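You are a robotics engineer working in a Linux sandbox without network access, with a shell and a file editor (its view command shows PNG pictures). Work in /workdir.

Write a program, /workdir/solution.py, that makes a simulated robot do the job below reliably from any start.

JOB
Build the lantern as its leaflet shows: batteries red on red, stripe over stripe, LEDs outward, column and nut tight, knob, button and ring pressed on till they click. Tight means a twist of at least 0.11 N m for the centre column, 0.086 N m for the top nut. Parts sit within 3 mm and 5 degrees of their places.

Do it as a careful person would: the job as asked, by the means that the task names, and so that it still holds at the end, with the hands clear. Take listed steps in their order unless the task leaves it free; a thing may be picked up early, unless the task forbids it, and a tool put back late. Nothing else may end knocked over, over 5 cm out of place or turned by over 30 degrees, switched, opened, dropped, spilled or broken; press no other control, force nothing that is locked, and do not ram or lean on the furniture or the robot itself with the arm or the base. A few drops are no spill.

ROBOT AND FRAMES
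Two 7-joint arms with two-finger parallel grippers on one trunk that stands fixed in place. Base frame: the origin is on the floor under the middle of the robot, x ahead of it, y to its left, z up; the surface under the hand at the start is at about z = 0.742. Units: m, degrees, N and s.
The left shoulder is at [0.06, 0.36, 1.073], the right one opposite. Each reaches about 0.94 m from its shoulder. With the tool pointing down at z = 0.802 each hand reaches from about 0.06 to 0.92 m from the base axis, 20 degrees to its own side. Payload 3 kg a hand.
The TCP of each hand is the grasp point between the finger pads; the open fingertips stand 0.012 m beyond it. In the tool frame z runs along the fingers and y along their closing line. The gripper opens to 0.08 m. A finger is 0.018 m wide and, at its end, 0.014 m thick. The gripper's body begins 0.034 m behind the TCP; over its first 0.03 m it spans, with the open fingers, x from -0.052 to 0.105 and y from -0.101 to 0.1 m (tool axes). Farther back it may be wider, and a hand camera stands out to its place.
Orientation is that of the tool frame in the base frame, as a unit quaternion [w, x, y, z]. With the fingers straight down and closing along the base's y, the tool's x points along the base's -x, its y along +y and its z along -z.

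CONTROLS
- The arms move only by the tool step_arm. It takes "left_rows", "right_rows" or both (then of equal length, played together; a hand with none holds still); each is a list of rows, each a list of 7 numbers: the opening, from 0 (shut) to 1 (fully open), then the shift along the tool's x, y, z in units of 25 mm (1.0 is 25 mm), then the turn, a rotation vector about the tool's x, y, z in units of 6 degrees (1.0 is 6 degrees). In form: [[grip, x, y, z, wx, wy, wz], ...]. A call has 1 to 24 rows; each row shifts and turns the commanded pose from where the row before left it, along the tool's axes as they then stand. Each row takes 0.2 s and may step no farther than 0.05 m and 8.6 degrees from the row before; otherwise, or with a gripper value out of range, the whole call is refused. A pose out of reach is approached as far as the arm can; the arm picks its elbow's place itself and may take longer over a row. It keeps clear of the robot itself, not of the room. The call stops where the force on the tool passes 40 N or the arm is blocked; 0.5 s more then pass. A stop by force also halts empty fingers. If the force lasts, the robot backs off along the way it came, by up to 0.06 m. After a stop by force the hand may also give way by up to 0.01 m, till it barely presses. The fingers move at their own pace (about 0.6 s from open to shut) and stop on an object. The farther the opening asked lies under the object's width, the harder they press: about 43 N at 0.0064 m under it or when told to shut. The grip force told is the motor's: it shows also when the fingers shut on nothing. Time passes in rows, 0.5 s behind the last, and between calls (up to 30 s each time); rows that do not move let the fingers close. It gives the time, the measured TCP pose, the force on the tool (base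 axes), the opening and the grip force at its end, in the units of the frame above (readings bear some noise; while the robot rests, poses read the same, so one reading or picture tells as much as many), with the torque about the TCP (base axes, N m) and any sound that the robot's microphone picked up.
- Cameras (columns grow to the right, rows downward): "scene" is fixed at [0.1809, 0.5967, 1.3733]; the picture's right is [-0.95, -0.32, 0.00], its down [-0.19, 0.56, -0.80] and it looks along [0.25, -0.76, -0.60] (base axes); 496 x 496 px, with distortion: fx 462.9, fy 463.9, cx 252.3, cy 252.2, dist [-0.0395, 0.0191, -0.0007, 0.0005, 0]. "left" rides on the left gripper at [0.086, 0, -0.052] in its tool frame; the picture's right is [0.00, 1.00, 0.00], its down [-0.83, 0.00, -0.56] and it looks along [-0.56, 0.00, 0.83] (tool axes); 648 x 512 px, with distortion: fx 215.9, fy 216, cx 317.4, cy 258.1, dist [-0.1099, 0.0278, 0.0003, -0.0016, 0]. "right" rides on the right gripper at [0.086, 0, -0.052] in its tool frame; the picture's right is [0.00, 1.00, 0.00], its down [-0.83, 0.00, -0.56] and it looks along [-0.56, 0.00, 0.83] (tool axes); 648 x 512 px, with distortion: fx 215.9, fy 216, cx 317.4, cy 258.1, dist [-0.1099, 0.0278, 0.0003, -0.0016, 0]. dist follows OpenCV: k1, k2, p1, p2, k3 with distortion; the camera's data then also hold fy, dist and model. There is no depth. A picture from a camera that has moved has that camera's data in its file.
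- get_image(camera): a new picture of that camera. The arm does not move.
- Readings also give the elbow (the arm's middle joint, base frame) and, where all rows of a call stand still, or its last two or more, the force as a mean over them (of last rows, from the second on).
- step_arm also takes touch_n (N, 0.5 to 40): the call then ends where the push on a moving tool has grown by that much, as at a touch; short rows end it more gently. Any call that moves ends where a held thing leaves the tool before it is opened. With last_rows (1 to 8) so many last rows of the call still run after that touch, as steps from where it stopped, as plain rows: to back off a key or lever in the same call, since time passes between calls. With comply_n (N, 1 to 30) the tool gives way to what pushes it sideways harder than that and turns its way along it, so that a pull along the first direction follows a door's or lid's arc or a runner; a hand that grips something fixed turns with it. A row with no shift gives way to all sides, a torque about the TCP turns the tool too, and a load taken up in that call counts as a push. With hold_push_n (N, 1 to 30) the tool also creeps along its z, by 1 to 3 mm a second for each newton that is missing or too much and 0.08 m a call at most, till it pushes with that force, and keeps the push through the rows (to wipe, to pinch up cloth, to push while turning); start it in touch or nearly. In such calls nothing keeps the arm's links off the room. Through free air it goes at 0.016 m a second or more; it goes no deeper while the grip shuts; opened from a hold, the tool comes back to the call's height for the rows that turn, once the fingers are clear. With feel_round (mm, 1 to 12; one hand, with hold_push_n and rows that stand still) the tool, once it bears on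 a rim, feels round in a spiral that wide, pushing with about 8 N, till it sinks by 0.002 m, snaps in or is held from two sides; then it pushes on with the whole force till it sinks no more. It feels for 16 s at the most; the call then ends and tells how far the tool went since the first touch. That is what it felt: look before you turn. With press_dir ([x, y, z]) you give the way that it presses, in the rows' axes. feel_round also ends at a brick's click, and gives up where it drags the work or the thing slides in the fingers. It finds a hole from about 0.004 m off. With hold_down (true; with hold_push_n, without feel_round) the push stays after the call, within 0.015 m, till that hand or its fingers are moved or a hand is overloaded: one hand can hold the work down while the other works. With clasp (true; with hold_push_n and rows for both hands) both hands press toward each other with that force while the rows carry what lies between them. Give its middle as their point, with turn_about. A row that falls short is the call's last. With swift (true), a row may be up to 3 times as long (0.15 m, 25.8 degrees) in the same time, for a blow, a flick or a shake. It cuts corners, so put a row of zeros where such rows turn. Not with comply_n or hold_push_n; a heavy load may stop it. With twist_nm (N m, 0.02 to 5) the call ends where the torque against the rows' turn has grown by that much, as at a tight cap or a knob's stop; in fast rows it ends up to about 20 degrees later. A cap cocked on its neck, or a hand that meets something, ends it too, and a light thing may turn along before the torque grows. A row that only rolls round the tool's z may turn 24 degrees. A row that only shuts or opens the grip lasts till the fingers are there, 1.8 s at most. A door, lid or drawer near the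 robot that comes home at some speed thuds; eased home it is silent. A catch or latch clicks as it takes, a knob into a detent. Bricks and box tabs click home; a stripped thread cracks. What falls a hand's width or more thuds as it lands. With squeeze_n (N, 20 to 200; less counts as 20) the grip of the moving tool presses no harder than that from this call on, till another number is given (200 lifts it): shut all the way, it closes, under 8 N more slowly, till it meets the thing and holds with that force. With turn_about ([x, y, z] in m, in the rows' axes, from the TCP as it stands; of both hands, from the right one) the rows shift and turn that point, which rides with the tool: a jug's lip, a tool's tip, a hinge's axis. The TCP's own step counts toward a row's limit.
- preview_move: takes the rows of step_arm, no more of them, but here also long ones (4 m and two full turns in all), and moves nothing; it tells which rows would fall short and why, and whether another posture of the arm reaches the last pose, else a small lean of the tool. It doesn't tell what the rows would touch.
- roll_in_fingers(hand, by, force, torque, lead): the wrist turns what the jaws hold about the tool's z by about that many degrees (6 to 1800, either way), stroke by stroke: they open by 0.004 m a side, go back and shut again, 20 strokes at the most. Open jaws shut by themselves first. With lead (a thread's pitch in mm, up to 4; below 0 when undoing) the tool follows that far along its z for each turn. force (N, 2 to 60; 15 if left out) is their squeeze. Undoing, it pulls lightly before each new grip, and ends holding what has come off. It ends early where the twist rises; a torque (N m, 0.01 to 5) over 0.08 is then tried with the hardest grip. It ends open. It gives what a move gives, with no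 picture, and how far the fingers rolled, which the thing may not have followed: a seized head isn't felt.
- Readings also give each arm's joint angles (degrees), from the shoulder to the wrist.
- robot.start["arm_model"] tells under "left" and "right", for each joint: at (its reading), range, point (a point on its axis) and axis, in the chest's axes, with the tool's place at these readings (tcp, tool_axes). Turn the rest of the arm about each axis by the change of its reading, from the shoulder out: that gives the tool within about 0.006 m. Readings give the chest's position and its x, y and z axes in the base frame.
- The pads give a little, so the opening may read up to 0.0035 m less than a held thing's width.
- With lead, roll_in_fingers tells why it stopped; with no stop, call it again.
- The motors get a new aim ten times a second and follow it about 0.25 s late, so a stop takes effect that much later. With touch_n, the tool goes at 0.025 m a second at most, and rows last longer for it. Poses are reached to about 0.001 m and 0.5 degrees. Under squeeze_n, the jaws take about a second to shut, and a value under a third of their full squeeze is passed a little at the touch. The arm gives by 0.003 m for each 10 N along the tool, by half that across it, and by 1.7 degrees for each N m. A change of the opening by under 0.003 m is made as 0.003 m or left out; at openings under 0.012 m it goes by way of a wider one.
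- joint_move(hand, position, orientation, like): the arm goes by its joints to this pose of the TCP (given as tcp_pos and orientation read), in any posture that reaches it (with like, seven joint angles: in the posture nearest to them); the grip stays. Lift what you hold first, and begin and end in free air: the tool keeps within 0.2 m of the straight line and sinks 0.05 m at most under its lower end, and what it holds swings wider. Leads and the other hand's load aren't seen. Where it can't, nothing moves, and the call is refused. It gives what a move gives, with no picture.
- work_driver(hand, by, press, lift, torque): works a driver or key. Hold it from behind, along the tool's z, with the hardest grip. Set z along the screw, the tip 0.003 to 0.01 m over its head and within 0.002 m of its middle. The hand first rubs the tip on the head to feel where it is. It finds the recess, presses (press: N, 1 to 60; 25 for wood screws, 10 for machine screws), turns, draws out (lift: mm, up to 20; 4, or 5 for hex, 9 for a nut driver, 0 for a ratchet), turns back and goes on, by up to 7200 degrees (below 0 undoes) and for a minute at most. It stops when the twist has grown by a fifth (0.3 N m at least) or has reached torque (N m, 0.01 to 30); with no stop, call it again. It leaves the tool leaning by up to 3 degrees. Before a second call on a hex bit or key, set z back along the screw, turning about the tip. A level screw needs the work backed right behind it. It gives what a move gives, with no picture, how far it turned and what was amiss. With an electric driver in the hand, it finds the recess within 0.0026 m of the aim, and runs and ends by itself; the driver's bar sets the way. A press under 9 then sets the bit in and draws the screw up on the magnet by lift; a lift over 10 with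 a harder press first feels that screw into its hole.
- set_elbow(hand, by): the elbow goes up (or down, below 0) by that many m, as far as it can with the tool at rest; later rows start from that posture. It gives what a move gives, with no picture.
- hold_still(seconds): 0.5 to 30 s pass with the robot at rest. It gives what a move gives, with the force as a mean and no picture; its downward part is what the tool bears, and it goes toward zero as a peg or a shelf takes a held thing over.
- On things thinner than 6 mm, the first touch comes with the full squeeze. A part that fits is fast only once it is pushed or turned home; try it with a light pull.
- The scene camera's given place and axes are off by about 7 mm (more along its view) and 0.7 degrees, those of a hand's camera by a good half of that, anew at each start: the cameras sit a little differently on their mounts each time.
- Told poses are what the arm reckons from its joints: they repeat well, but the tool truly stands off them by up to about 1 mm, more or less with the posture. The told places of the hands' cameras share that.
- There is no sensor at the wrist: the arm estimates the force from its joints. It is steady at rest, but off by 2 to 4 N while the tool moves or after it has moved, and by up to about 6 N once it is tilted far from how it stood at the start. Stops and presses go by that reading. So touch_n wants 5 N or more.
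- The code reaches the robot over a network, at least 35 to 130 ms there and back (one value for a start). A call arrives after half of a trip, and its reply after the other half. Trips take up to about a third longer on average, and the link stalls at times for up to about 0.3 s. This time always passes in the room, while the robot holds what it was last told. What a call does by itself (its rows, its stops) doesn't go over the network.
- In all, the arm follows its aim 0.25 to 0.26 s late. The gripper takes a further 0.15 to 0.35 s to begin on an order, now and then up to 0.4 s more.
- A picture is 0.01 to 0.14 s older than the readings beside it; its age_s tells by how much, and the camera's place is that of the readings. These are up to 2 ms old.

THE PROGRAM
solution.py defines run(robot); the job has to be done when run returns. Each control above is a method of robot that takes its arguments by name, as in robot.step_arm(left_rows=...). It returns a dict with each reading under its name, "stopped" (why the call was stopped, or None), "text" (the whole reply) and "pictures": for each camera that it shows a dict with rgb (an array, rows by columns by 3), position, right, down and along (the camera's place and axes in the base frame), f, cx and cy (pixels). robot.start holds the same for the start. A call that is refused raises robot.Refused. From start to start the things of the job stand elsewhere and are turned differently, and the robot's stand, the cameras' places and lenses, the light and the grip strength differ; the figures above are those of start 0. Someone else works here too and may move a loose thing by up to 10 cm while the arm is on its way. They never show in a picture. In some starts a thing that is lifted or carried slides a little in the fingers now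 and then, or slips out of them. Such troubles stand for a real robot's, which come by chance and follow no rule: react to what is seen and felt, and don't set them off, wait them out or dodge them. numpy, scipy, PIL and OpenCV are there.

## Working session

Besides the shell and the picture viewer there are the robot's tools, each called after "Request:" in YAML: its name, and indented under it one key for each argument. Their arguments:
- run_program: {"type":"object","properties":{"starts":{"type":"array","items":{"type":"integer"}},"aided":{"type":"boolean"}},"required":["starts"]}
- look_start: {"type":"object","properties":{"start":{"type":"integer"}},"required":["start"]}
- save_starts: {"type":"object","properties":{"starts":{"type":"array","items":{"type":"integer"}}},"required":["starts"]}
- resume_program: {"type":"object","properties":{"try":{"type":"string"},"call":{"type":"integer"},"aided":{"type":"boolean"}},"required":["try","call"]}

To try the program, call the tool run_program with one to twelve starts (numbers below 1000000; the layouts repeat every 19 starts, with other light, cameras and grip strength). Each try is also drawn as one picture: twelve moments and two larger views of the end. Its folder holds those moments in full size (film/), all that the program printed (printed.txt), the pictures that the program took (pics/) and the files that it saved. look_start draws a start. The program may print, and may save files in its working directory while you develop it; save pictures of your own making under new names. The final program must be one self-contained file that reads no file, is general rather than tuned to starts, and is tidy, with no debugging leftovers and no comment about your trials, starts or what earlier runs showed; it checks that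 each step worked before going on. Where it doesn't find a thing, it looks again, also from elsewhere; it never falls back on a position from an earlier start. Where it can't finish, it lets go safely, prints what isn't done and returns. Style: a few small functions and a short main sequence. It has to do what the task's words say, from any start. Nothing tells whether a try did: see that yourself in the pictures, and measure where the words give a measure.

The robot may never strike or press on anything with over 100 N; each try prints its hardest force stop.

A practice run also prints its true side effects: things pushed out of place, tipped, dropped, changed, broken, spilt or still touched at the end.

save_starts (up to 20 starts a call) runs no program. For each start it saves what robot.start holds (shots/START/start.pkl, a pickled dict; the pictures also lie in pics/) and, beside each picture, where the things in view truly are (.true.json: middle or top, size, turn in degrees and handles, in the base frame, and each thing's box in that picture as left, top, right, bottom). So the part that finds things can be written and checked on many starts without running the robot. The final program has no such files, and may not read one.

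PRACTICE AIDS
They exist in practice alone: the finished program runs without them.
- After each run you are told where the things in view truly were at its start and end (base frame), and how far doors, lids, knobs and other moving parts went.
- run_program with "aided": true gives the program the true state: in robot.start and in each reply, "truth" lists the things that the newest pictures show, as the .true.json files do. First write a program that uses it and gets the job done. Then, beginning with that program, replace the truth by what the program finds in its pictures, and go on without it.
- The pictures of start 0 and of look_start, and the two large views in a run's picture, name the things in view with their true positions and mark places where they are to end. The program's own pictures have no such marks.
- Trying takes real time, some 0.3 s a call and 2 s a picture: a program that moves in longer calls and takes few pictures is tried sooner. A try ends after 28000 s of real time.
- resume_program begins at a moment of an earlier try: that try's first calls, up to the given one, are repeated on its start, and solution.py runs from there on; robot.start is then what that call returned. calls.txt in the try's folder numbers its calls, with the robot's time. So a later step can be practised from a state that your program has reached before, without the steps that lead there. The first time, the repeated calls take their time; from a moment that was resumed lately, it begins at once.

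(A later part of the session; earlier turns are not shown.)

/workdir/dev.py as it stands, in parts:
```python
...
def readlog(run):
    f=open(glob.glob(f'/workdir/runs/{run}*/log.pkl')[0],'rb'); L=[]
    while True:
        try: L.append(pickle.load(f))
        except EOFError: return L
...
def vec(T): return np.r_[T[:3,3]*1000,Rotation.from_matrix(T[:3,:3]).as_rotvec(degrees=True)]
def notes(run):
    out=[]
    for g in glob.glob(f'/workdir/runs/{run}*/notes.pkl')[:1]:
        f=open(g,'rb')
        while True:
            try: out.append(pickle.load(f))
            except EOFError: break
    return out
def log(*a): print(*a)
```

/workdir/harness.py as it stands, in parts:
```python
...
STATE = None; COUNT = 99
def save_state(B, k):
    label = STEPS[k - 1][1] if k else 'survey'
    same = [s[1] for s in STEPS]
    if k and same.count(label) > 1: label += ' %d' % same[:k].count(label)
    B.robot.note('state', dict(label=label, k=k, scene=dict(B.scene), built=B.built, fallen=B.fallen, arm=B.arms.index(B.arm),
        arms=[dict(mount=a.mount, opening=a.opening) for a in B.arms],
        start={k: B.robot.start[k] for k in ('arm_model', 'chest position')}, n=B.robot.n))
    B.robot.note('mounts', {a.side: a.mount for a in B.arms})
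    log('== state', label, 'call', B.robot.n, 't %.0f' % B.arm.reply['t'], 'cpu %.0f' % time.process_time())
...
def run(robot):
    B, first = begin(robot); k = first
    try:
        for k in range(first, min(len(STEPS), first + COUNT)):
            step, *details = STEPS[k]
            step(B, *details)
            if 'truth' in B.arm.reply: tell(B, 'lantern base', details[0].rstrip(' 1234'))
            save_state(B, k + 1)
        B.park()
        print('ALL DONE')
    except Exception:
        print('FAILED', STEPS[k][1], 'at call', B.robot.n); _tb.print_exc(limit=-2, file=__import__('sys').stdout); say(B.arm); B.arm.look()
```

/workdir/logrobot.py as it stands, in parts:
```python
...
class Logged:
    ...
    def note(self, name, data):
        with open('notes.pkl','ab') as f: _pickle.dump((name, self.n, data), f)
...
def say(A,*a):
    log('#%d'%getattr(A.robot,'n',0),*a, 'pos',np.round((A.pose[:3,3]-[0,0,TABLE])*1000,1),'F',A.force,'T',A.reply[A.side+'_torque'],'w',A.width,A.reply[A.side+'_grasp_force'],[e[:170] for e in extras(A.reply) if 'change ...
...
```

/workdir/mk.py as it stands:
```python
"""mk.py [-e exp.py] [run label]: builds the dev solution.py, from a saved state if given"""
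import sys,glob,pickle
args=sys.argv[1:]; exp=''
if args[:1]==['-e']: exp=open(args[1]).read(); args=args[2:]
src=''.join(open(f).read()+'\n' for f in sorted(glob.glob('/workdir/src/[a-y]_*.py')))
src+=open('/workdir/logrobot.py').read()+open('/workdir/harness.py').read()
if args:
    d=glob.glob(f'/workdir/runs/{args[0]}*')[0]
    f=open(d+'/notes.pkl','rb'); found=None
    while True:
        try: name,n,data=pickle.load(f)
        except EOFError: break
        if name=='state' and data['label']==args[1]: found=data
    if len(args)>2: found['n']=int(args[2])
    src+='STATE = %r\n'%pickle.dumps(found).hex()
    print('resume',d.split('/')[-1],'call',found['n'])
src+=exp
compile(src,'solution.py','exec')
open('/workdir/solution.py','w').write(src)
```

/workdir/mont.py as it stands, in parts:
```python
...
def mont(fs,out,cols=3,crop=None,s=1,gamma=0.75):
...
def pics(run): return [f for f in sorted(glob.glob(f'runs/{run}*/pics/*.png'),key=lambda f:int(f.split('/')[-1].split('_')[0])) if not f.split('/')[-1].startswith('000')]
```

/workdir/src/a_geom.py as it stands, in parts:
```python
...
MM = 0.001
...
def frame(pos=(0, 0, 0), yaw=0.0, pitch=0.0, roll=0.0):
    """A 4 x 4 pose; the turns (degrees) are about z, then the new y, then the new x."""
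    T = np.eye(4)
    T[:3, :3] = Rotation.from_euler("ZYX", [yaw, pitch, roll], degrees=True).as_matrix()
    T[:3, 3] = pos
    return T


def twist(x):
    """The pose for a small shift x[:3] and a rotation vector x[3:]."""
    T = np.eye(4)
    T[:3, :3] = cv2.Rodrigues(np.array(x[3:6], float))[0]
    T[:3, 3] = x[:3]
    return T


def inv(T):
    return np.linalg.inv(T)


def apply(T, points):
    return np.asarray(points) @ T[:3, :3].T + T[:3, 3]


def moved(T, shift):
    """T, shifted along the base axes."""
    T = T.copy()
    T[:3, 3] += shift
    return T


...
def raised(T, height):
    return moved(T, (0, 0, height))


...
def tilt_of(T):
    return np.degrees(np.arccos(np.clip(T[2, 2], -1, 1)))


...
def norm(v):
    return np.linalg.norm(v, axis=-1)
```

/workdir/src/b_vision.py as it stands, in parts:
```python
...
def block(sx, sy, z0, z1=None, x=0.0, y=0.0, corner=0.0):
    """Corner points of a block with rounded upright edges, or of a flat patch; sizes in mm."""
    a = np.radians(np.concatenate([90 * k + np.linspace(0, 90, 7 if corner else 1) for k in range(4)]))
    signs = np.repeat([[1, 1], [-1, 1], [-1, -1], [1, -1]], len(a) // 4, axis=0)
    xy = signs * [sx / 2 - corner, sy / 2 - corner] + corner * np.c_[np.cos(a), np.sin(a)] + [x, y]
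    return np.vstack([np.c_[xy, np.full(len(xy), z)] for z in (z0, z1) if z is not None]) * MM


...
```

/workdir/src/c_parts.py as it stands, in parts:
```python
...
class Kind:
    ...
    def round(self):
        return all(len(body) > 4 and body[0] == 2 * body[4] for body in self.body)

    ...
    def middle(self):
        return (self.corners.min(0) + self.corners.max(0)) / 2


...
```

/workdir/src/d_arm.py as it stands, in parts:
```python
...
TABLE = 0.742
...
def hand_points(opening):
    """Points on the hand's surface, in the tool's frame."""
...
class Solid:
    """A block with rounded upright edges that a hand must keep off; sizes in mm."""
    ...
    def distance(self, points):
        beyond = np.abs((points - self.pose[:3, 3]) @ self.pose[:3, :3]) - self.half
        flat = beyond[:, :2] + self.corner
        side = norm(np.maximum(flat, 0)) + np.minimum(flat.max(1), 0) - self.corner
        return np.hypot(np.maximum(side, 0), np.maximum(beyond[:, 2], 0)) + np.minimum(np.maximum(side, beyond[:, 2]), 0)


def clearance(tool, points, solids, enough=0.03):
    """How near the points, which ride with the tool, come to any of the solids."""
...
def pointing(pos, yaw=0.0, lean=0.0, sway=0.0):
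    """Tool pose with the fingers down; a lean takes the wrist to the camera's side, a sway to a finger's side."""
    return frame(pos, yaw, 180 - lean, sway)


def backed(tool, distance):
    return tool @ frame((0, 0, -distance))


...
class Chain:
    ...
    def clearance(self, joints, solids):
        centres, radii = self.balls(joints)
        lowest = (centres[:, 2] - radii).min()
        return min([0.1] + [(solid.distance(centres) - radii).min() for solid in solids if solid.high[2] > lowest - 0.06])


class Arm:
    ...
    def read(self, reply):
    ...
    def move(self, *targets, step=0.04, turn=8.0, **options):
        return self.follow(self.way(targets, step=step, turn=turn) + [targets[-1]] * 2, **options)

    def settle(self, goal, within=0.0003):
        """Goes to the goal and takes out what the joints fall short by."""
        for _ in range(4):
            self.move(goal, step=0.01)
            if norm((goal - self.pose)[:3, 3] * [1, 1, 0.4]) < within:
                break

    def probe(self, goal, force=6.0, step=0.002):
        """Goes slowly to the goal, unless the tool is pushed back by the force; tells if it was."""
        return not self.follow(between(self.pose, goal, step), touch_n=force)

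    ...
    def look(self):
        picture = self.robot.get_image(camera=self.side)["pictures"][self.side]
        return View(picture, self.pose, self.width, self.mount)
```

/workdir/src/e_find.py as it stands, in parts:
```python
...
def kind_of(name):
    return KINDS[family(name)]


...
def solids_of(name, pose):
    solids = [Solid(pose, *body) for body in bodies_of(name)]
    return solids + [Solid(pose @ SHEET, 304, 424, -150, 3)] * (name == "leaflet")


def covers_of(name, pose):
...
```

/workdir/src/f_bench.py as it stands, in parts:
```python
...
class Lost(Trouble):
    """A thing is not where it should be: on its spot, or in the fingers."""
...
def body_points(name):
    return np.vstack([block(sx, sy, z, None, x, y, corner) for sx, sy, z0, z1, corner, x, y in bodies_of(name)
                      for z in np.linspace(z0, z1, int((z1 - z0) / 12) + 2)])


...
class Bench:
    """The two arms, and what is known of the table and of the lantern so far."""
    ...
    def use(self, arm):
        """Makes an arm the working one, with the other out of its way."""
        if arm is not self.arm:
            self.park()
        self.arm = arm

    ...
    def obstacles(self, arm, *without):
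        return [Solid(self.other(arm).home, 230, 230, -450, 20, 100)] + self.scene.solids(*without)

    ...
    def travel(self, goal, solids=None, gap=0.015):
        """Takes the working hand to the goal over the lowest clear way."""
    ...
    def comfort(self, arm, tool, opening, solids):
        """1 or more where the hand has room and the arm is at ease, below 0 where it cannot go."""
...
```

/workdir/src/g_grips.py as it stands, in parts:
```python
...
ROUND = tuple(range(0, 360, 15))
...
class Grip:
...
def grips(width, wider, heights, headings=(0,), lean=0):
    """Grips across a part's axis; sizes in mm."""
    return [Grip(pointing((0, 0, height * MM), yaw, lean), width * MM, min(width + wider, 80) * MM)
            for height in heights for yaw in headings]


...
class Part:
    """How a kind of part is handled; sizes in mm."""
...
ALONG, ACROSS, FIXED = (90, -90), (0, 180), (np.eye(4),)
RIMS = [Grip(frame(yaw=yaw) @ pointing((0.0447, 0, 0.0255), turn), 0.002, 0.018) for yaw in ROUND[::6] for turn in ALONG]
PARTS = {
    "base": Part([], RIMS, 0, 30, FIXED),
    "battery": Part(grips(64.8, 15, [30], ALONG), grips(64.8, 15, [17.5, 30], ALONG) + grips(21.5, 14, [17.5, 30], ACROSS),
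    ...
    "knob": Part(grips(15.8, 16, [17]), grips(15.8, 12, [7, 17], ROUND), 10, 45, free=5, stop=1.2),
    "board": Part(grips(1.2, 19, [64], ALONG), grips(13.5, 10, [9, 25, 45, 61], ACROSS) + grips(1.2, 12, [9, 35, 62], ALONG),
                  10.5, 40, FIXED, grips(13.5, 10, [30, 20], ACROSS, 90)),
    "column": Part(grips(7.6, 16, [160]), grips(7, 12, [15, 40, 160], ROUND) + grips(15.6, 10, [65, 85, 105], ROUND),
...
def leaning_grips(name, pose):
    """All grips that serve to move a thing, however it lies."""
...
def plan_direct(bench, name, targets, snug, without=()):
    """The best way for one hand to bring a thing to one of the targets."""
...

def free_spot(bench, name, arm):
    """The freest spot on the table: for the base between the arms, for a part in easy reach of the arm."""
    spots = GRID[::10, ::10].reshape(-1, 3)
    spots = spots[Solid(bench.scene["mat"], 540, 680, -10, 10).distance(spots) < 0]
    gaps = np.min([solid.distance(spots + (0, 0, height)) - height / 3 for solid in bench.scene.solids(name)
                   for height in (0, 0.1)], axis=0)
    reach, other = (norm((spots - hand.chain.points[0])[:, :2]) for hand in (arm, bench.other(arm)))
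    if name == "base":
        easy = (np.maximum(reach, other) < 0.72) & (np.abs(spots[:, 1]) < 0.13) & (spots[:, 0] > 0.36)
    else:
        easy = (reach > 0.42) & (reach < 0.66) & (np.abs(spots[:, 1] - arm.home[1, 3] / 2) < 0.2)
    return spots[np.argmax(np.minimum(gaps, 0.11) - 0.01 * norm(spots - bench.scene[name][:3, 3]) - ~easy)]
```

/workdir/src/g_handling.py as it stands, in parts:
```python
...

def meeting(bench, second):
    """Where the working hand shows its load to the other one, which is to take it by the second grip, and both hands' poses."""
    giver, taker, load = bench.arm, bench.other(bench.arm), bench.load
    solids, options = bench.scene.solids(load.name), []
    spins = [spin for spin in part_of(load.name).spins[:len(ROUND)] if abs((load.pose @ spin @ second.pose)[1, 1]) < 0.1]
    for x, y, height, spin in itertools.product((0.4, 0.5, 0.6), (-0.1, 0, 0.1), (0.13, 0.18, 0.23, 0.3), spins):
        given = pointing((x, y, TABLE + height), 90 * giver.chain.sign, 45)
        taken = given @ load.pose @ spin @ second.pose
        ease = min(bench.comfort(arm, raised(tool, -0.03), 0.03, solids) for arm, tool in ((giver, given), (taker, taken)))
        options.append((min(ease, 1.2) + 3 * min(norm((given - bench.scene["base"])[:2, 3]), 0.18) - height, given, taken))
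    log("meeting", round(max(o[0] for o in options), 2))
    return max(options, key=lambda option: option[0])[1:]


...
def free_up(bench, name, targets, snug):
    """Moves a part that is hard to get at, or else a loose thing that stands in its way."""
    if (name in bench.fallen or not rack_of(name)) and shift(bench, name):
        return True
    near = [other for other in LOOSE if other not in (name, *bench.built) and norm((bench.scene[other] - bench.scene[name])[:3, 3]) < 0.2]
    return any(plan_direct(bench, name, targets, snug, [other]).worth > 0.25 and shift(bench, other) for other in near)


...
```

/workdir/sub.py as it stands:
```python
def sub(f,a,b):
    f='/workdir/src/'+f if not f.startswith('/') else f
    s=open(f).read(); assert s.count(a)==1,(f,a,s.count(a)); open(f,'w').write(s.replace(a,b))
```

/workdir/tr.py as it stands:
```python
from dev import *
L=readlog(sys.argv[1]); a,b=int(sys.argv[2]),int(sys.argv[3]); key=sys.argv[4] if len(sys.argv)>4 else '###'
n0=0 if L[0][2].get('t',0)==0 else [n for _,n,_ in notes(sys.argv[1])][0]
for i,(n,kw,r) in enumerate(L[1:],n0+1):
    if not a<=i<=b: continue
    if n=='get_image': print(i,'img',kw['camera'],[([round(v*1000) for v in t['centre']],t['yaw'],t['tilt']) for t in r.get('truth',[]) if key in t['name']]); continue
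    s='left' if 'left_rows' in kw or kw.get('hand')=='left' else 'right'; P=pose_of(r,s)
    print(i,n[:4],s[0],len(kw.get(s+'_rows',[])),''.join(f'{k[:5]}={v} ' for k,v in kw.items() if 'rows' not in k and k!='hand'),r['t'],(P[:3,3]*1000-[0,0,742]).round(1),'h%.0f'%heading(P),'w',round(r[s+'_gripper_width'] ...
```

```bash
cd /workdir; cat runs/029_start38/dev.txt | cut -c1-250; ls runs/029_start38/pics; python3 - <<'E'
from mont import *
import glob
from PIL import Image
import numpy as np
fs=sorted(glob.glob('/workdir/runs/029_start38/pics/*.png'))
print(fs)
E
cat mont.py
```

```text
swing 0.066 [ -5.5  27.   34.6 119.5 -24.2  40.4 -28.6] [ 571.5   -82.6   872.    107.61 -144.14    0.72]
  now 0.048 [  2.4  24.8  26.4 119.9 -18.   39.  -32.7] [ 571.7   -82.5   872.2   107.61 -144.14    0.72] None
swing 0.097 [ -16.5   31.8   46.2  118.6  -33.7   43.5 -137.5] [571.6  -82.1  872.   179.41  13.14  -0.18]
  now 0.054 [  -0.3   25.6   29.1  119.7  -19.    39.4 -147.1] [ 571.9   -82.    871.8  -179.4   -13.14    0.54] None
flat? 225 230 515
look for board 3 [ 0.57 -0.08] 3 0.45 (array([ 572.52,  -62.01,  742.8 ,  109.29,   31.13, -109.29]), array([542.77, -80.45, 743.1 ]), 90)
plan board 4 1.37 False
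see board 4 [ 1.32 -1.05] 0.87
gripped board 4 right 1.6 [ 590.2    41.    812.4   127.3  -126.94    0.  ] [ 25.9  41.1  12.2  99.5 -12.2  41.  -45.6] 420.2
lantern deck [0.48 0.01 0.12] 0.84
lower board 4 [0. 0.] True high 0.1 [-0.04  0.53] [-0.5  1.  -1. ] [ 30.9  19.8  -7.8 127.9   5.   32.7  87.7]
   truth [('ern base', [551, -153], 22.0, 0, 0), ('ed board', [536, -159], -68.0, 0, 50), ('ed board', [556, -167], 22.0, 0, 50), ('ed board', [543, -81], 121.0, 90, 0), ('ed board', [564, -148], 112.0, 0, 50), ('retainer', [349, -345], 29.0, 0, 0)] 
== state board 3 call 245 t 444 cpu 7
swing 0.081 [ 33.9 -29.9 -21.6  98.6 -11.4 109.1  11.2] [ 421.   -369.9  1380.4     0.18  179.88   -0.36]
  now 0.045 [ 18.5 -27.6 -12.5  98.9  -6.3 108.1   5.4] [ 421.   -369.5  1380.5     0.18  180.     -0.36] None
248_right.json
248_right.png
254_right.json
254_right.png
258_right.json
258_right.png
262_right.json
262_right.png
267_right.json
267_right.png
278_right.json
278_right.png
286_scene.json
286_scene.png
['/workdir/runs/029_start38/pics/248_right.png', '/workdir/runs/029_start38/pics/254_right.png', '/workdir/runs/029_start38/pics/258_right.png', '/workdir/runs/029_start38/pics/262_right.png', '/workdir/runs/029_start38/pics/267_right.png', '/workdir/runs/029_start38/pics/278_right.png', '/workdir/runs/029_start38/pics/286_scene.png']
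import sys,glob,numpy as np,cv2
from PIL import Image
def mont(fs,out,cols=3,crop=None,s=1,gamma=0.75):
    ims=[]
    for f in fs:
        a=np.array(Image.open(f).convert('RGB')) if isinstance(f,str) else f
        if crop: a=a[crop[1]:crop[3],crop[0]:crop[2]]
        a=np.clip((a/220.)**gamma*255,0,255).astype('uint8')
        if s!=1: a=cv2.resize(a,None,fx=s,fy=s,interpolation=cv2.INTER_CUBIC)
        a=np.ascontiguousarray(a)
        if isinstance(f,str): cv2.putText(a,f.split('/')[-1][:-4],(3,14),0,0.5,(255,255,0),1)
        ims.append(a)
    h=max(a.shape[0] for a in ims); w=max(a.shape[1] for a in ims)
    rows=(len(ims)+cols-1)//cols
    W=np.zeros((rows*h,cols*w,3),'uint8')
    for i,a in enumerate(ims): W[i//cols*h:i//cols*h+a.shape[0],i%cols*w:i%cols*w+a.shape[1]]=a
    Image.fromarray(W).save(out)
def pics(run): return [f for f in sorted(glob.glob(f'runs/{run}*/pics/*.png'),key=lambda f:int(f.split('/')[-1].split('_')[0])) if not f.split('/')[-1].startswith('000')]
```

```bash
cd /workdir && head -3 runs/029_start38/calls.txt | cut -c1-150; tail -8 runs/029_start38/calls.txt | cut -c1-150; python3 - <<'E'
from mont import *
mont(pics('029')[:3],'tmp/m.png',3,crop=(150,100,500,420),s=1.3)
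E
```

```text
1 2.8 s step_arm
2 6.2 s step_arm
3 9.6 s step_arm
241 435.6 s step_arm
242 441.2 s step_arm
243 442.2 s step_arm
244 444.2 s step_arm
245 444.3 s get_image
246 448.4 s step_arm
247 449.7 s set_elbow
248 450.9 s step_arm
```

View /workdir/tmp/m.png

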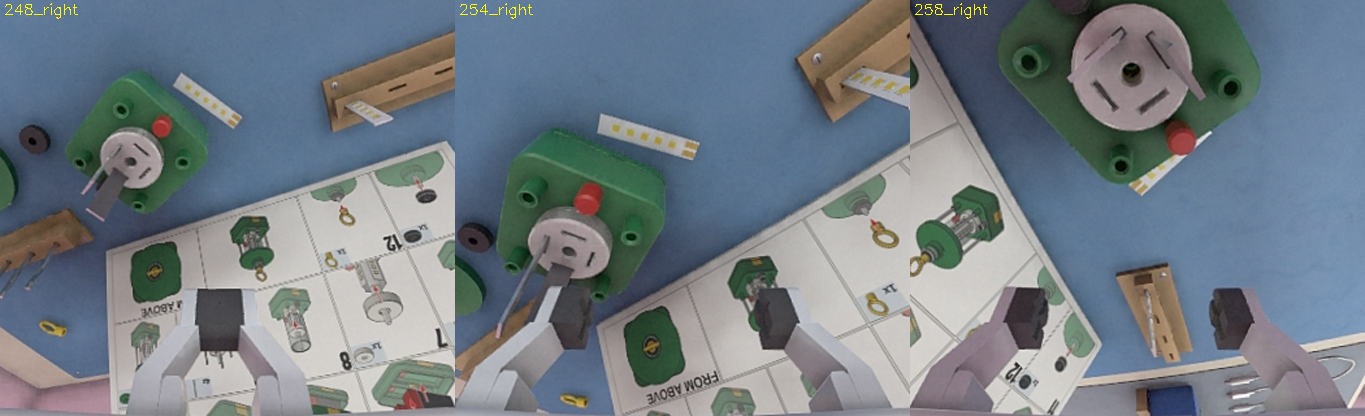

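```bash
cd /workdir && echo "COUNT = 1" > x_1.py && python3 mk.py -e x_1.py 029_start38 "board 3"
```

```text
resume 029_start38 call 245
```

Request:
resume_program:
  try: "029_start38"
  call: 245
  aided: true

```text
start 38: the program ran to its end; ended at 445 s after 1 calls; force stops 0; side effects: none; picture: runs/030_start38/film.png
truly, at the start (base frame, m): lantern base middle [0.55, -0.152, 0.752], turned 22.0 degrees; battery middle [0.348, -0.056, 0.759], turned -165.0 degrees; battery middle [0.427, -0.167, 0.759], turned -133.0 degrees; lantern deck middle [0.337, 0.119, 0.768], turned 37.0 degrees; led board middle [0.591, 0.168, 0.783], turned -90.0 degrees; led board middle [0.589, 0.126, 0.783], turned -90.0 degrees; led board middle [0.589, 0.084, 0.783], turned -90.0 degrees; led board middle [0.589, 0.042, 0.783], turned -90.0 degrees; guard rod middle [0.615, -0.31, 0.794], turned -90.0 degrees; guard rod middle [0.615, -0.352, 0.794], turned -90.0 degrees; guard rod middle [0.615, -0.394, 0.794], turned -90.0 degrees; guard rod middle [0.615, -0.436, 0.794], turned -90.0 degrees; board retainer middle [0.349, -0.345, 0.749], turned 29.0 degrees; clear globe middle [0.532, -0.536, 0.788], turned 29.0 degrees; lantern hood middle [0.501, -0.361, 0.756], turned -159.0 degrees; dimmer knob middle [0.49, 0.056, 0.749], turned -153.0 degrees
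truly, at the end (base frame, m): lantern base middle [0.551, -0.153, 0.752], turned 22.0 degrees; lantern deck middle [0.55, -0.153, 0.778], turned 22.0 degrees; led board middle [0.536, -0.159, 0.827], turned -68.0 degrees; led board middle [0.556, -0.167, 0.827], turned 22.0 degrees; led board middle [0.543, -0.081, 0.743], turned 121.0 degrees; led board middle [0.564, -0.148, 0.827], turned 112.0 degrees; guard rod middle [0.615, -0.31, 0.794], turned -90.0 degrees; guard rod middle [0.615, -0.352, 0.794], turned -90.0 degrees; guard rod middle [0.615, -0.394, 0.794], turned -90.0 degrees; guard rod middle [0.615, -0.436, 0.794], turned -90.0 degrees; board retainer middle [0.349, -0.345, 0.749], turned 29.0 degrees; clear globe middle [0.532, -0.536, 0.788], turned 29.0 degrees; lantern hood middle [0.501, -0.361, 0.756], turned -159.0 degrees; dimmer knob middle [0.565, -0.19, 0.795], turned 155.0 degrees; switch button middle [0.535, -0.116, 0.795], turned 63.0 degrees; centre column middle [0.615, -0.482, 0.836], turned -90.0 degrees
FAILED board at call 245
Traceback (most recent call last):
  File "solution.py", line 1402, in bring
    k = fetch(bench, kind, [raised(bench.scene["base"] @ place, part_of(kind).stop * MM) for place in places], snug)
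  File "solution.py", line 1391, in fetch
    raise Trouble(f"no hand can get at the {kind}")
<run_path>.Trouble: no hand can get at the board
```

```bash
cd /workdir; cat runs/030_start38/dev.txt | cut -c1-250; cat runs/030_start38/printed.txt | cut -c1-250
```

```text
plan board 3 -0.84 False
shift board 3 -1.0 None
#245 pos [ 564.2 -147.1  163.9] F [-1.6 -1.9 -1. ] T [0.13, -0.16, 0.08] w 0.0136 0.0 ['taken']
FAILED board at call 245
Traceback (most recent call last):
  File "solution.py", line 1402, in bring
    k = fetch(bench, kind, [raised(bench.scene["base"] @ place, part_of(kind).stop * MM) for place in places], snug)
  File "solution.py", line 1391, in fetch
    raise Trouble(f"no hand can get at the {kind}")
<run_path>.Trouble: no hand can get at the board
```

```bash
cd /workdir && python3 - <<'E'
from sub import sub
sub('g_grips.py','''    "board": Part(grips(1.2, 19, [64], ALONG), grips(13.5, 10, [9, 25, 45, 61], ACROSS) + grips(1.2, 12, [9, 35, 62], ALONG),
''','''    "board": Part(grips(1.2, 19, [64], ALONG), grips(13.5, 10, [9, 25, 45, 61], ACROSS) + grips(1.2, 12, [9, 35, 62], ALONG) + ENDS,
''')
sub('g_grips.py','''PARTS = {
''','''ENDS = [Grip(frame((0, 0, 0.035), roll=roll), 0.0695, 0.08) for roll in ALONG]
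PARTS = {
''')
E
python3 mk.py -e x_1.py 029_start38 "board 3"
```

```text
resume 029_start38 call 245
```

Request:
resume_program:
  try: "029_start38"
  call: 245
  aided: true

```text
start 38: the program ran to its end; ended at 445 s after 1 calls; force stops 0; side effects: none; picture: runs/031_start38/film.png
truly, at the start (base frame, m): lantern base middle [0.55, -0.152, 0.752], turned 22.0 degrees; battery middle [0.348, -0.056, 0.759], turned -165.0 degrees; battery middle [0.427, -0.167, 0.759], turned -133.0 degrees; lantern deck middle [0.337, 0.119, 0.768], turned 37.0 degrees; led board middle [0.591, 0.168, 0.783], turned -90.0 degrees; led board middle [0.589, 0.126, 0.783], turned -90.0 degrees; led board middle [0.589, 0.084, 0.783], turned -90.0 degrees; led board middle [0.589, 0.042, 0.783], turned -90.0 degrees; guard rod middle [0.615, -0.31, 0.794], turned -90.0 degrees; guard rod middle [0.615, -0.352, 0.794], turned -90.0 degrees; guard rod middle [0.615, -0.394, 0.794], turned -90.0 degrees; guard rod middle [0.615, -0.436, 0.794], turned -90.0 degrees; board retainer middle [0.349, -0.345, 0.749], turned 29.0 degrees; clear globe middle [0.532, -0.536, 0.788], turned 29.0 degrees; lantern hood middle [0.501, -0.361, 0.756], turned -159.0 degrees; dimmer knob middle [0.49, 0.056, 0.749], turned -153.0 degrees
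truly, at the end (base frame, m): lantern base middle [0.551, -0.153, 0.752], turned 22.0 degrees; lantern deck middle [0.55, -0.153, 0.778], turned 22.0 degrees; led board middle [0.536, -0.159, 0.827], turned -68.0 degrees; led board middle [0.556, -0.167, 0.827], turned 22.0 degrees; led board middle [0.543, -0.081, 0.743], turned 121.0 degrees; led board middle [0.564, -0.148, 0.827], turned 112.0 degrees; guard rod middle [0.615, -0.31, 0.794], turned -90.0 degrees; guard rod middle [0.615, -0.352, 0.794], turned -90.0 degrees; guard rod middle [0.615, -0.394, 0.794], turned -90.0 degrees; guard rod middle [0.615, -0.436, 0.794], turned -90.0 degrees; board retainer middle [0.349, -0.345, 0.749], turned 29.0 degrees; clear globe middle [0.532, -0.536, 0.788], turned 29.0 degrees; lantern hood middle [0.501, -0.361, 0.756], turned -159.0 degrees; dimmer knob middle [0.565, -0.19, 0.795], turned 155.0 degrees; switch button middle [0.535, -0.116, 0.795], turned 63.0 degrees; centre column middle [0.615, -0.482, 0.836], turned -90.0 degrees
FAILED board at call 245
Traceback (most recent call last):
  File "solution.py", line 1403, in bring
    k = fetch(bench, kind, [raised(bench.scene["base"] @ place, part_of(kind).stop * MM) for place in places], snug)
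  File "solution.py", line 1392, in fetch
    raise Trouble(f"no hand can get at the {kind}")
<run_path>.Trouble: no hand can get at the board
```

```bash
cd /workdir; cat runs/031_start38/dev.txt | cut -c1-250
```

```text
plan board 3 -0.84 False
shift board 3 -1.0 None
#245 pos [ 564.2 -147.1  163.9] F [-1.6 -1.9 -1. ] T [0.13, -0.16, 0.08] w 0.0136 0.0 ['taken']
```

```bash
cd /workdir && cat >> dev.py <<'E'
def bench_of(run, label=None):
    S=[d for k,n,d in notes(run) if k=='state' and label in (None,d['label'])][-1]
    class R: start={**readlog('011')[0][2], **S['start']}
    B=Bench(R); B.scene.update(S['scene']); B.built=S['built']; B.fallen=S.get('fallen',set()); B.arm=B.arms[S['arm']]
    return B
E
python3 - <<'E'
from dev import *
B=bench_of('029'); name='board 3'; pose=B.scene[name]
print(vec(inv(B.scene['base'])@pose), apply(inv(B.scene['base'])@pose,[[0,0,0],[0,0,.07]])*1000)
for g in leaning_grips(name,pose):
    tool=pose@g.pose; pts=hand_points(round(g.opening,3))
    cl={n:round(clearance(tool,pts,solids_of(n,p))*1000) for n,p in B.scene.items() if n!=name}
    print(round(g.width*1000), vec(tool)[:3], round(180-tilt_of(tool)), [round(B.comfort(a,tool,g.opening,B.obstacles(a,name)),2) for a in B.arms], {n:c for n,c in cl.items() if c<3})
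E
```

```text
[  54.78   76.13    0.8   122.19   10.4  -122.19] [[ 54.78  76.13   0.8 ]
 [-14.21  64.3    0.8 ]]
14 [564.87 -66.75 754.  ] 0 [np.float64(-1.01), np.float64(-1.01)] {'deck': -8, 'base': -2, 'button': 2}
14 [551.27 -75.18 754.  ] 0 [np.float64(-1.02), np.float64(-1.02)] {'deck': -16, 'base': -5, 'battery 1': 1}
14 [534.28 -85.72 754.  ] 0 [np.float64(-1.02), np.float64(-1.02)] {'deck': -16, 'base': -9, 'board 2': 1, 'board 4': -2, 'battery 1': -2, 'button': -3, 'knob': 0}
14 [520.68 -94.15 754.  ] 0 [np.float64(-1.02), np.float64(-1.02)] {'deck': -16, 'base': -9, 'board 1': -2, 'board 2': 0, 'board 4': -1, 'battery 1': -5, 'button': -3, 'knob': -4}
14 [564.87 -66.75 754.  ] 0 [np.float64(-1.01), np.float64(-1.01)] {'deck': -8, 'base': -2}
14 [551.27 -75.18 754.  ] 0 [np.float64(-1.02), np.float64(-1.02)] {'deck': -16, 'base': -5, 'battery 1': 1}
14 [534.28 -85.72 754.  ] 0 [np.float64(-1.02), np.float64(-1.02)] {'deck': -16, 'base': -9, 'board 2': 1, 'board 4': -2, 'battery 1': -2, 'button': -3, 'knob': 0}
14 [520.68 -94.15 754.  ] 0 [np.float64(-1.02), np.float64(-1.02)] {'deck': -16, 'base': -9, 'board 1': -2, 'board 2': 0, 'board 4': -1, 'battery 1': -5, 'button': -3, 'knob': -4}
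70 [542.77 -80.45 754.  ] 0 [np.float64(-1.01), np.float64(-1.01)] {'deck': -7, 'base': 0, 'board 4': 2, 'button': -1}
70 [542.77 -80.45 754.  ] 0 [np.float64(-1.01), np.float64(-1.01)] {'deck': -6, 'base': 0, 'button': -1}
```

```bash
cd /workdir && python3 - <<'E'
from sub import sub
sub('g_grips.py','''def free_spot(bench''','''def pushing(name, pose, way, turn, lean):
    """The tool's pose with the shut fingertips on the table, just behind a thing that is to be pushed along the way's x."""
    points, own, tool = hand_points(0.0), solids_of(name, pose), way @ pointing((0, 0, 0), turn, lean)
    tips = apply(tool, points[points[:, 2] > 0])
    tool = moved(tool, (*apply(pose, kind_of(name).middle)[:2], TABLE) - tips[tips[:, 2] < tips[:, 2].min() + MM].mean(0))
    while clearance(tool, points, own) < 0.004:
        tool = moved(tool, -0.003 * way[:3, 0])
    return tool


def plan_push(bench, name):
    """The best way to push a thing into the open: its worth, the arm, the tool's first pose and its shift."""
    pose, options = bench.scene[name], [(-1, None, None, None)]
    body, others = apply(pose, body_points(name)), bench.scene.solids(name)
    solids = [bench.obstacles(arm, name) for arm in bench.arms]
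    along = pose[:3, np.argmax(np.ptp(kind_of(name).corners, axis=0))]
    for angle, length in itertools.product(ROUND, (0.06, 0.1)):
        way = frame(yaw=angle + np.degrees(np.arctan2(along[1], along[0])))
        shifts = np.linspace(0, length, 7)[:, None] * way[:3, 0]
        rooms = [clearance(frame(shift), body, others, 0.05) for shift in shifts]
        on_mat = Solid(bench.scene["mat"], 600, 760, -10, 300).distance(body + shifts[-1]).max() < 0
        if min(rooms) < min(rooms[0], 0.002) - 0.001 or not on_mat:
            continue
        gain = 10 * (rooms[-1] + clearance(frame(shifts[-1]), body.mean(0)[None], others, 0.08)) - abs(np.sin(np.radians(2 * angle))) / 2
        for turn, lean in itertools.product(ROUND[::6], (0, 20, -20, 40, -40)):
            tool = pushing(name, pose, way, turn, lean)
            for arm, near in zip(bench.arms, solids):
                if bench.comfort(arm, tool, 0, near) > 0.15:
                    ease = min(bench.comfort(arm, moved(tool, shift), 0, near) for shift in shifts[::2])
                    options.append((ease if ease < 0.15 else 1 + min(ease, 0.7) + gain - abs(lean) / 200, arm, tool, shifts[-1]))
    return max(options, key=lambda option: option[0])


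def free_spot(bench''')
sub('g_handling.py','''def meeting(bench''','''def push(bench, name):
    """Pushes a thing into the open, where it has to be found again; False if no hand can do so."""
    worth, arm, tool, shift = plan_push(bench, name)
    log("push", name, round(worth, 2), arm and (arm.side, vec(tool), shift * 1000))
    if worth < 0.15:
        return False
    bench.use(arm)
    arm.opening = 0
    bench.travel(raised(backed(tool, 0.025), 0.025))
    bench.move(backed(tool, 0.025))
    if not arm.probe(raised(tool, 0.004), 8, 0.0025):
        arm.settle(raised(tool, 0.004), 0.0008)
        arm.probe(raised(tool, -0.004), step=0.001)
        log("floor", (arm.pose - tool)[:3, 3] * 1000, arm.force)
        arm.probe(moved(raised(tool, (arm.pose - tool)[2, 3]), shift), 10, 0.004)
        log("pushed", (arm.pose - tool)[:3, 3] * 1000, arm.force, arm.reply["stopped"])
    gone = (arm.pose - tool)[:3, 3] * (1, 1, 0)
    bench.move(moved(arm.pose, -0.004 * shift / norm(shift)), backed(arm.pose, 0.05), step=0.01)
    raise Lost(name, "has to be found again", moved(bench.scene[name], gone))


def meeting(bench''')
sub('g_handling.py','''    return any(plan_direct(bench, name, targets, snug, [other]).worth > 0.25 and shift(bench, other) for other in near)
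''','''    return (any(plan_direct(bench, name, targets, snug, [other]).worth > 0.25 and shift(bench, other) for other in near)
            or name in bench.fallen and push(bench, name))
''')
E
python3 - <<'E'
from dev import *
B=bench_of('029'); name='board 3'; t=time.time()
w,a,tool,s=plan_push(B,name); print(w,a.side,vec(inv(B.scene['base'])@tool),180-tilt_of(tool),inv(B.scene['base'])[:3,:3]@s*1000,time.time()-t)
E
```

```text
1.6915185892019469 right [ -33.41   75.99   14.98   98.64 -108.16   35.9 ] 40.0 [59.75 -5.51  0.  ] 5.018705129623413
```

```bash
cd /workdir && python3 mk.py -e x_1.py 029_start38 "board 3"
```

```text
resume 029_start38 call 245
```

Request:
resume_program:
  try: "029_start38"
  call: 245
  aided: true

```text
start 38: the program ran to its end; ended at 501 s after 21 calls; force stops 0; side effects: none; picture: runs/032_start38/film.png
truly, at the start (base frame, m): lantern base middle [0.55, -0.152, 0.752], turned 22.0 degrees; battery middle [0.348, -0.056, 0.759], turned -165.0 degrees; battery middle [0.427, -0.167, 0.759], turned -133.0 degrees; lantern deck middle [0.337, 0.119, 0.768], turned 37.0 degrees; led board middle [0.591, 0.168, 0.783], turned -90.0 degrees; led board middle [0.589, 0.126, 0.783], turned -90.0 degrees; led board middle [0.589, 0.084, 0.783], turned -90.0 degrees; led board middle [0.589, 0.042, 0.783], turned -90.0 degrees; guard rod middle [0.615, -0.31, 0.794], turned -90.0 degrees; guard rod middle [0.615, -0.352, 0.794], turned -90.0 degrees; guard rod middle [0.615, -0.394, 0.794], turned -90.0 degrees; guard rod middle [0.615, -0.436, 0.794], turned -90.0 degrees; board retainer middle [0.349, -0.345, 0.749], turned 29.0 degrees; clear globe middle [0.532, -0.536, 0.788], turned 29.0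 degrees; lantern hood middle [0.501, -0.361, 0.756], turned -159.0 degrees; dimmer knob middle [0.49, 0.056, 0.749], turned -153.0 degrees
truly, at the end (base frame, m): lantern base middle [0.551, -0.153, 0.752], turned 22.0 degrees; lantern deck middle [0.55, -0.153, 0.778], turned 22.0 degrees; led board middle [0.536, -0.159, 0.827], turned -68.0 degrees; led board middle [0.556, -0.167, 0.827], turned 22.0 degrees; led board middle [0.574, -0.077, 0.743], turned 121.0 degrees; led board middle [0.564, -0.148, 0.827], turned 112.0 degrees; guard rod middle [0.615, -0.31, 0.794], turned -90.0 degrees; guard rod middle [0.615, -0.352, 0.794], turned -90.0 degrees; guard rod middle [0.615, -0.394, 0.794], turned -90.0 degrees; guard rod middle [0.615, -0.436, 0.794], turned -90.0 degrees; board retainer middle [0.349, -0.345, 0.749], turned 29.0 degrees; clear globe middle [0.532, -0.536, 0.788], turned 29.0 degrees; lantern hood middle [0.501, -0.361, 0.756], turned -159.0 degrees; dimmer knob middle [0.565, -0.19, 0.795], turned 155.0 degrees; switch button middle [0.535, -0.116, 0.795], turned 63.0 degrees; centre column middle [0.615, -0.482, 0.836], turned -90.0 degrees
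FAILED board at call 265
Traceback (most recent call last):
  File "solution.py", line 1458, in bring
    k = fetch(bench, kind, [raised(bench.scene["base"] @ place, part_of(kind).stop * MM) for place in places], snug)
  File "solution.py", line 1447, in fetch
    raise Trouble(f"no hand can get at the {kind}")
<run_path>.Trouble: no hand can get at the board
```

```bash
cd /workdir; cat runs/032_start38/dev.txt | cut -c1-250
```

```text
plan board 3 -0.84 False
shift board 3 -1.0 None
push board 3 1.69 ('right', array([490.84, -95.27, 756.98, 120.57, -89.55,  43.88]), array([57.44, 17.34,  0.  ]))
floor [ 0.66 -0.03  0.62] [ 1.4  1.  -1.3]
pushed [54.46 16.67  1.22] [ 0.6 -0.4 -0.6] stopped in row 15 (right hand): the force on the tool changed by as much as was asked; the commanded pose now lies on the row's line, as far along as the tool got
lost: the board 3 has to be found again
swing 0.076 [  -2.4   37.4   34.7  103.6  -27.2   47.7 -143.4] [ 627.7   -45.9   872.   -179.09  -14.19    0.36]
  now 0.014 [  22.4   31.7    7.   104.7   -4.6   43.9 -157.3] [ 627.7   -45.8   872.5  -178.98  -14.18    0.36] None
swing 0.074 [ 59.4  36.8 -33.6 104.   27.   47.2  53.1] [626.9  -46.   872.    62.79 168.57   0.36]
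  now 0.022 [ 38.9  31.8 -10.8 104.9   8.2  43.8  64.5] [627.1  -46.1  872.3   62.57 168.65   0.36] None
flat? 232 236 529
look for board 3 [ 0.63 -0.05] 3 0.45 (array([ 603.99,  -58.38,  742.8 ,  109.58,   30.72, -109.58]), array([574.09, -76.57, 743.1 ]), 90)
plan board 3 -0.84 False
shift board 3 -1.0 None
push board 3 -1 None
#265 pos [627.3 -45.4 129.7] F [-1.4  0.1 -0.8] T [-0.04, -0.26, 0.15] w 0.0 27.0 
```

```bash
cd /workdir && python3 - <<'E'
from sub import sub
sub('/workdir/harness.py','''say(B.arm); B.arm.look()''','''say(B.arm); B.arm.look(); save_state(B, k, 'failed')''')
sub('/workdir/harness.py','''def save_state(B, k):
''','''def save_state(B, k, given=None):
''')
sub('/workdir/harness.py','''    B.robot.note('state', dict(label=label,''','''    label = given or label
    B.robot.note('state', dict(load=B.load and vars(B.load), label=label,''')
E
cat >> dev.py <<'E'
def top_view(B, out='tmp/m.png', tools=(), s=1.3):
    im=np.full((int(900*s),int(600*s),3),255,'uint8')
    f=lambda p:(np.c_[(p[:,0]-0.25)*1000,(0.35-p[:,1])*1000]*s).round().astype(np.int32)
    for n,p in B.scene.items():
        if n=='mat': cv2.polylines(im,[f(apply(p,block(666,830,0)))],True,(0,0,255)); continue
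        for c in covers_of(n,p) or [apply(p,kind_of(n).corners)]: cv2.polylines(im,[cv2.convexHull(f(c))],True,(0,0,0))
    for t,o in tools:
        for q in f(apply(t,hand_points(o)[hand_points(o)[:,2]>-0.1])): cv2.circle(im,tuple(map(int,q)),0,(255,0,0))
    Image.fromarray(np.ascontiguousarray(np.rot90(im))).save(out)
E
python3 - <<'E'
from dev import *
B=bench_of('029'); name='board 3'
B.scene[name]=pose=twist([0.60399,-0.05838,0.7428,*np.radians([109.58,30.72,-109.58])])
top_view(B)
for g in leaning_grips(name,pose):
    tool=pose@g.pose; pts=hand_points(round(g.opening,3))
    cl={n:round(clearance(tool,pts,solids_of(n,p))*1000) for n,p in B.scene.items() if n!=name}
    print(round(g.width*1000), vec(tool)[:3], round(180-tilt_of(tool)), [float(round(B.comfort(a,tool,g.opening,B.obstacles(a,name)),2)) for a in B.arms], {n:c for n,c in cl.items() if c<3})
E
python3 tr.py 032 246 256 | cut -c1-200
```

```text
14 [596.3  -63.06 754.  ] 0 [-1.01, -1.01] {'leaflet': -6}
14 [582.63 -71.38 754.  ] 0 [-1.0, -1.0] {'deck': -1, 'board 4': 2}
14 [565.55 -81.78 754.  ] 0 [-1.02, -1.02] {'deck': -16, 'base': -9, 'board 4': 1, 'button': -3}
14 [551.88 -90.09 754.  ] 0 [-1.02, -1.02] {'deck': -16, 'base': -9, 'board 1': -1, 'board 2': 1, 'board 4': -1, 'battery 1': -9, 'button': -3}
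14 [596.3  -63.06 754.  ] 0 [-1.01, -1.01] {'deck': -2, 'button': -6}
14 [582.63 -71.38 754.  ] 0 [-1.0, -1.0] {'deck': -2, 'board 4': 2, 'button': -1}
14 [565.55 -81.78 754.  ] 0 [-1.02, -1.02] {'deck': -16, 'base': -9, 'board 4': 1}
14 [551.88 -90.09 754.  ] 0 [-1.02, -1.02] {'deck': -16, 'base': -9, 'board 1': -1, 'board 2': 1, 'board 4': -1, 'battery 1': -9, 'button': 0}
70 [574.09 -76.58 754.  ] 0 [-1.01, -1.01] {'deck': -10, 'base': -6, 'button': -3}
70 [574.09 -76.58 754.  ] 0 [-1.01, -1.01] {'deck': -10, 'base': -6, 'button': -3}
246 step r 24  455.2 [498.  -90.1 160.3] h81 w 0.0 26.3 F [0.4, -1.3, -0.5]  
247 step r 6  457.0 [486.  -79.9 159.6] h107 w 0.0 26.9 F [0.0, 0.4, -1.5]  
248 step r 5  458.6 [486.3 -80.5  58.9] h107 w 0.0 26.7 F [0.8, 0.6, -0.8]  
249 step r 3  459.8 [485.8 -80.   33.8] h107 w 0.0 26.5 F [-1.3, -0.2, 1.5]  
250 step r 9 touch=8  462.2 [490.6 -95.4  18.9] h107 w 0.0 26.1 F [0.2, 1.1, -1.4]  
251 step r 3  463.4 [490.3 -95.3  18.8] h107 w 0.0 26.7 F [0.3, -0.2, -0.6]  
252 step r 8 touch=6.0  465.5 [491.5 -95.3  15.6] h107 w 0.0 26.6 F [1.4, 1.0, -1.3] stopped in row 7 (right hand): the force on the tool changed by as much as  
253 step r 15 touch=10  469.3 [545.3 -78.6  16.2] h107 w 0.0 27.0 F [0.6, -0.4, -0.6] stopped in row 15 (right hand): the force on the tool changed by as much as 
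254 step r 9  471.7 [535.9 -48.1  53.4] h107 w 0.0 26.4 F [0.3, -0.8, 0.4]  
255 step r 20  476.4 [627.7 -45.9 130. ] h-171 w 0.0 26.3 F [-1.6, -0.9, 0.0]  
256 set_ r 0 by=0.2  477.8 [627.7 -45.8 130.5] h-171 w 0.0 26.6 F [-0.8, -1.9, -0.3]  
```

View /workdir/tmp/m.png

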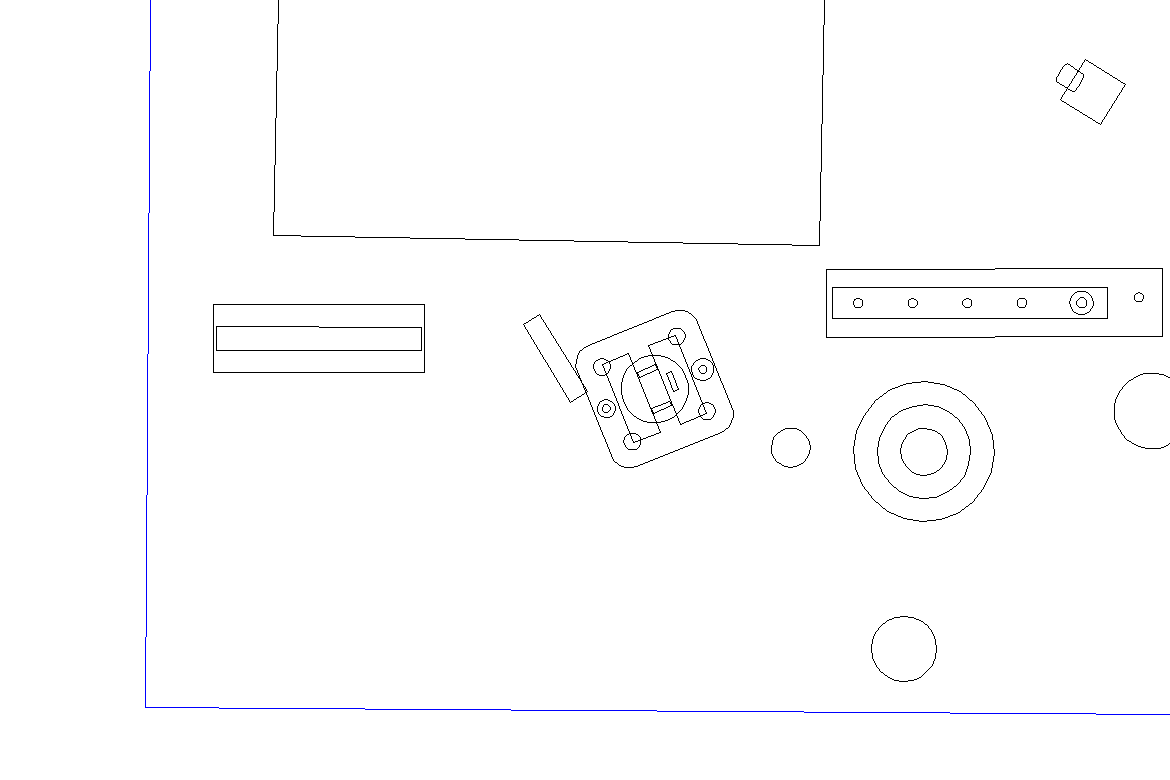

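```bash
cd /workdir && python3 - <<'E'
import re
s=open('src/g_grips.py').read()
a=s.index('def pushing('); b=s.index('def free_spot(')
s=s[:a]+'''def fingers_on(name, pose):
    """Poses of the tool with the shut fingertips on top of a thing, and how far each is from the thing's middle."""
    kind, points, own = kind_of(name), hand_points(0.0), solids_of(name, pose)
    size = np.ptp(kind.corners, axis=0)
    for part, yaw, lean in itertools.product((0, -0.35, 0.35), ROUND[::2], (0, 20, -20, 40, -40)):
        tool, spot = pointing((0, 0, 0), yaw, lean), apply(pose, kind.middle + part * size * (size == size.max()))
        tips = apply(tool, points[points[:, 2] > 0])
        tool = moved(tool, spot - tips[tips[:, 2] < tips[:, 2].min() + MM].mean(0))
        while clearance(tool, points, own) < 0:
            tool = raised(tool, 0.002)
        yield tool, abs(part) + abs(lean) / 100


def plan_drag(bench, name):
    """The best way to draw a thing into the open under the shut fingertips: the arm, the tool's first pose and its shift."""
    pose, others, shifts = bench.scene[name], bench.scene.solids(name), []
    body, solids = apply(pose, body_points(name)), {arm: bench.obstacles(arm, name) for arm in bench.arms}
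    for angle, length in itertools.product(ROUND, (0.03, 0.06, 0.1, 0.14)):
        shift = frame(yaw=angle)[:3, 0] * length
        rooms = [clearance(frame(part * shift), body, others, 0.04) for part in np.linspace(0, 1, 9)]
        if min(rooms) > min(rooms[0], 0.003) - 0.001 and Solid(bench.scene["mat"], 600, 760, -10, 300).distance(body + shift).max() < 0:
            around = clearance(frame(shift), apply(pose, [kind_of(name).middle]) + (0, 0, 0.04), others, 0.11)
            shifts.append((rooms[-1] + around - length / 10, shift))
    holds = [(min(bench.comfort(arm, tool, 0, solids[arm]), 0.8) - awkward / 2, arm, tool)
             for tool, awkward in fingers_on(name, pose) for arm in bench.arms]
    for _, shift in sorted(shifts, key=lambda option: -option[0])[:40]:
        for _, arm, tool in sorted(holds, key=lambda option: -option[0])[:20]:
            if all(bench.comfort(arm, moved(tool, part * shift), 0, solids[arm]) > 0.15 for part in np.linspace(0, 1, 5)):
                return arm, tool, shift
    return None, None, None


'''+s[b:]
open('src/g_grips.py','w').write(s)
s=open('src/g_handling.py').read()
a=s.index('def push('); b=s.index('def meeting(')
s=s[:a]+'''def drag(bench, name):
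    """Draws a thing into the open, where it has to be found again; False if no hand can do so."""
    arm, tool, way = plan_drag(bench, name)
    log("drag", name, arm and (arm.side, vec(tool), way * 1000))
    if not arm:
        return False
    bench.use(arm)
    arm.opening = 0
    bench.travel(raised(backed(tool, 0.025), 0.025))
    bench.move(raised(backed(tool, 0.02), 0.005))
    if not arm.probe(raised(tool, 0.005), 8, 0.0025):
        arm.probe(raised(tool, -0.008), step=0.001)
        log("top", (arm.pose - tool)[:3, 3] * 1000, arm.force)
        pressed = raised(arm.pose, -0.002)
        arm.move(pressed, moved(pressed, way), step=0.005, touch_n=20)
        log("dragged", (arm.pose - tool)[:3, 3] * 1000, arm.force, arm.reply["stopped"])
    gone = (arm.pose - tool)[:3, 3] * (1, 1, 0)
    bench.move(raised(arm.pose, 0.005), backed(arm.pose, 0.05), step=0.01)
    raise Lost(name, "has to be found again", moved(bench.scene[name], gone))


'''+s[b:]
s=s.replace('and push(bench, name)','and drag(bench, name)')
open('src/g_handling.py','w').write(s)
E
python3 - <<'E'
from dev import *
B=bench_of('029'); name='board 3'; t=time.time()
a,tool,s=plan_drag(B,name); print(a.side,vec(inv(B.scene['base'])@tool),180-tilt_of(tool),s*1000,time.time()-t)
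E
python3 mk.py -e x_1.py 029_start38 "board 3"
```

```text
right [ 20.17  71.03  18.08 112.06 -97.52  40.79] 39.99999999999997 [-98.99  98.99   0.  ] 1.1985406875610352
resume 029_start38 call 245
```

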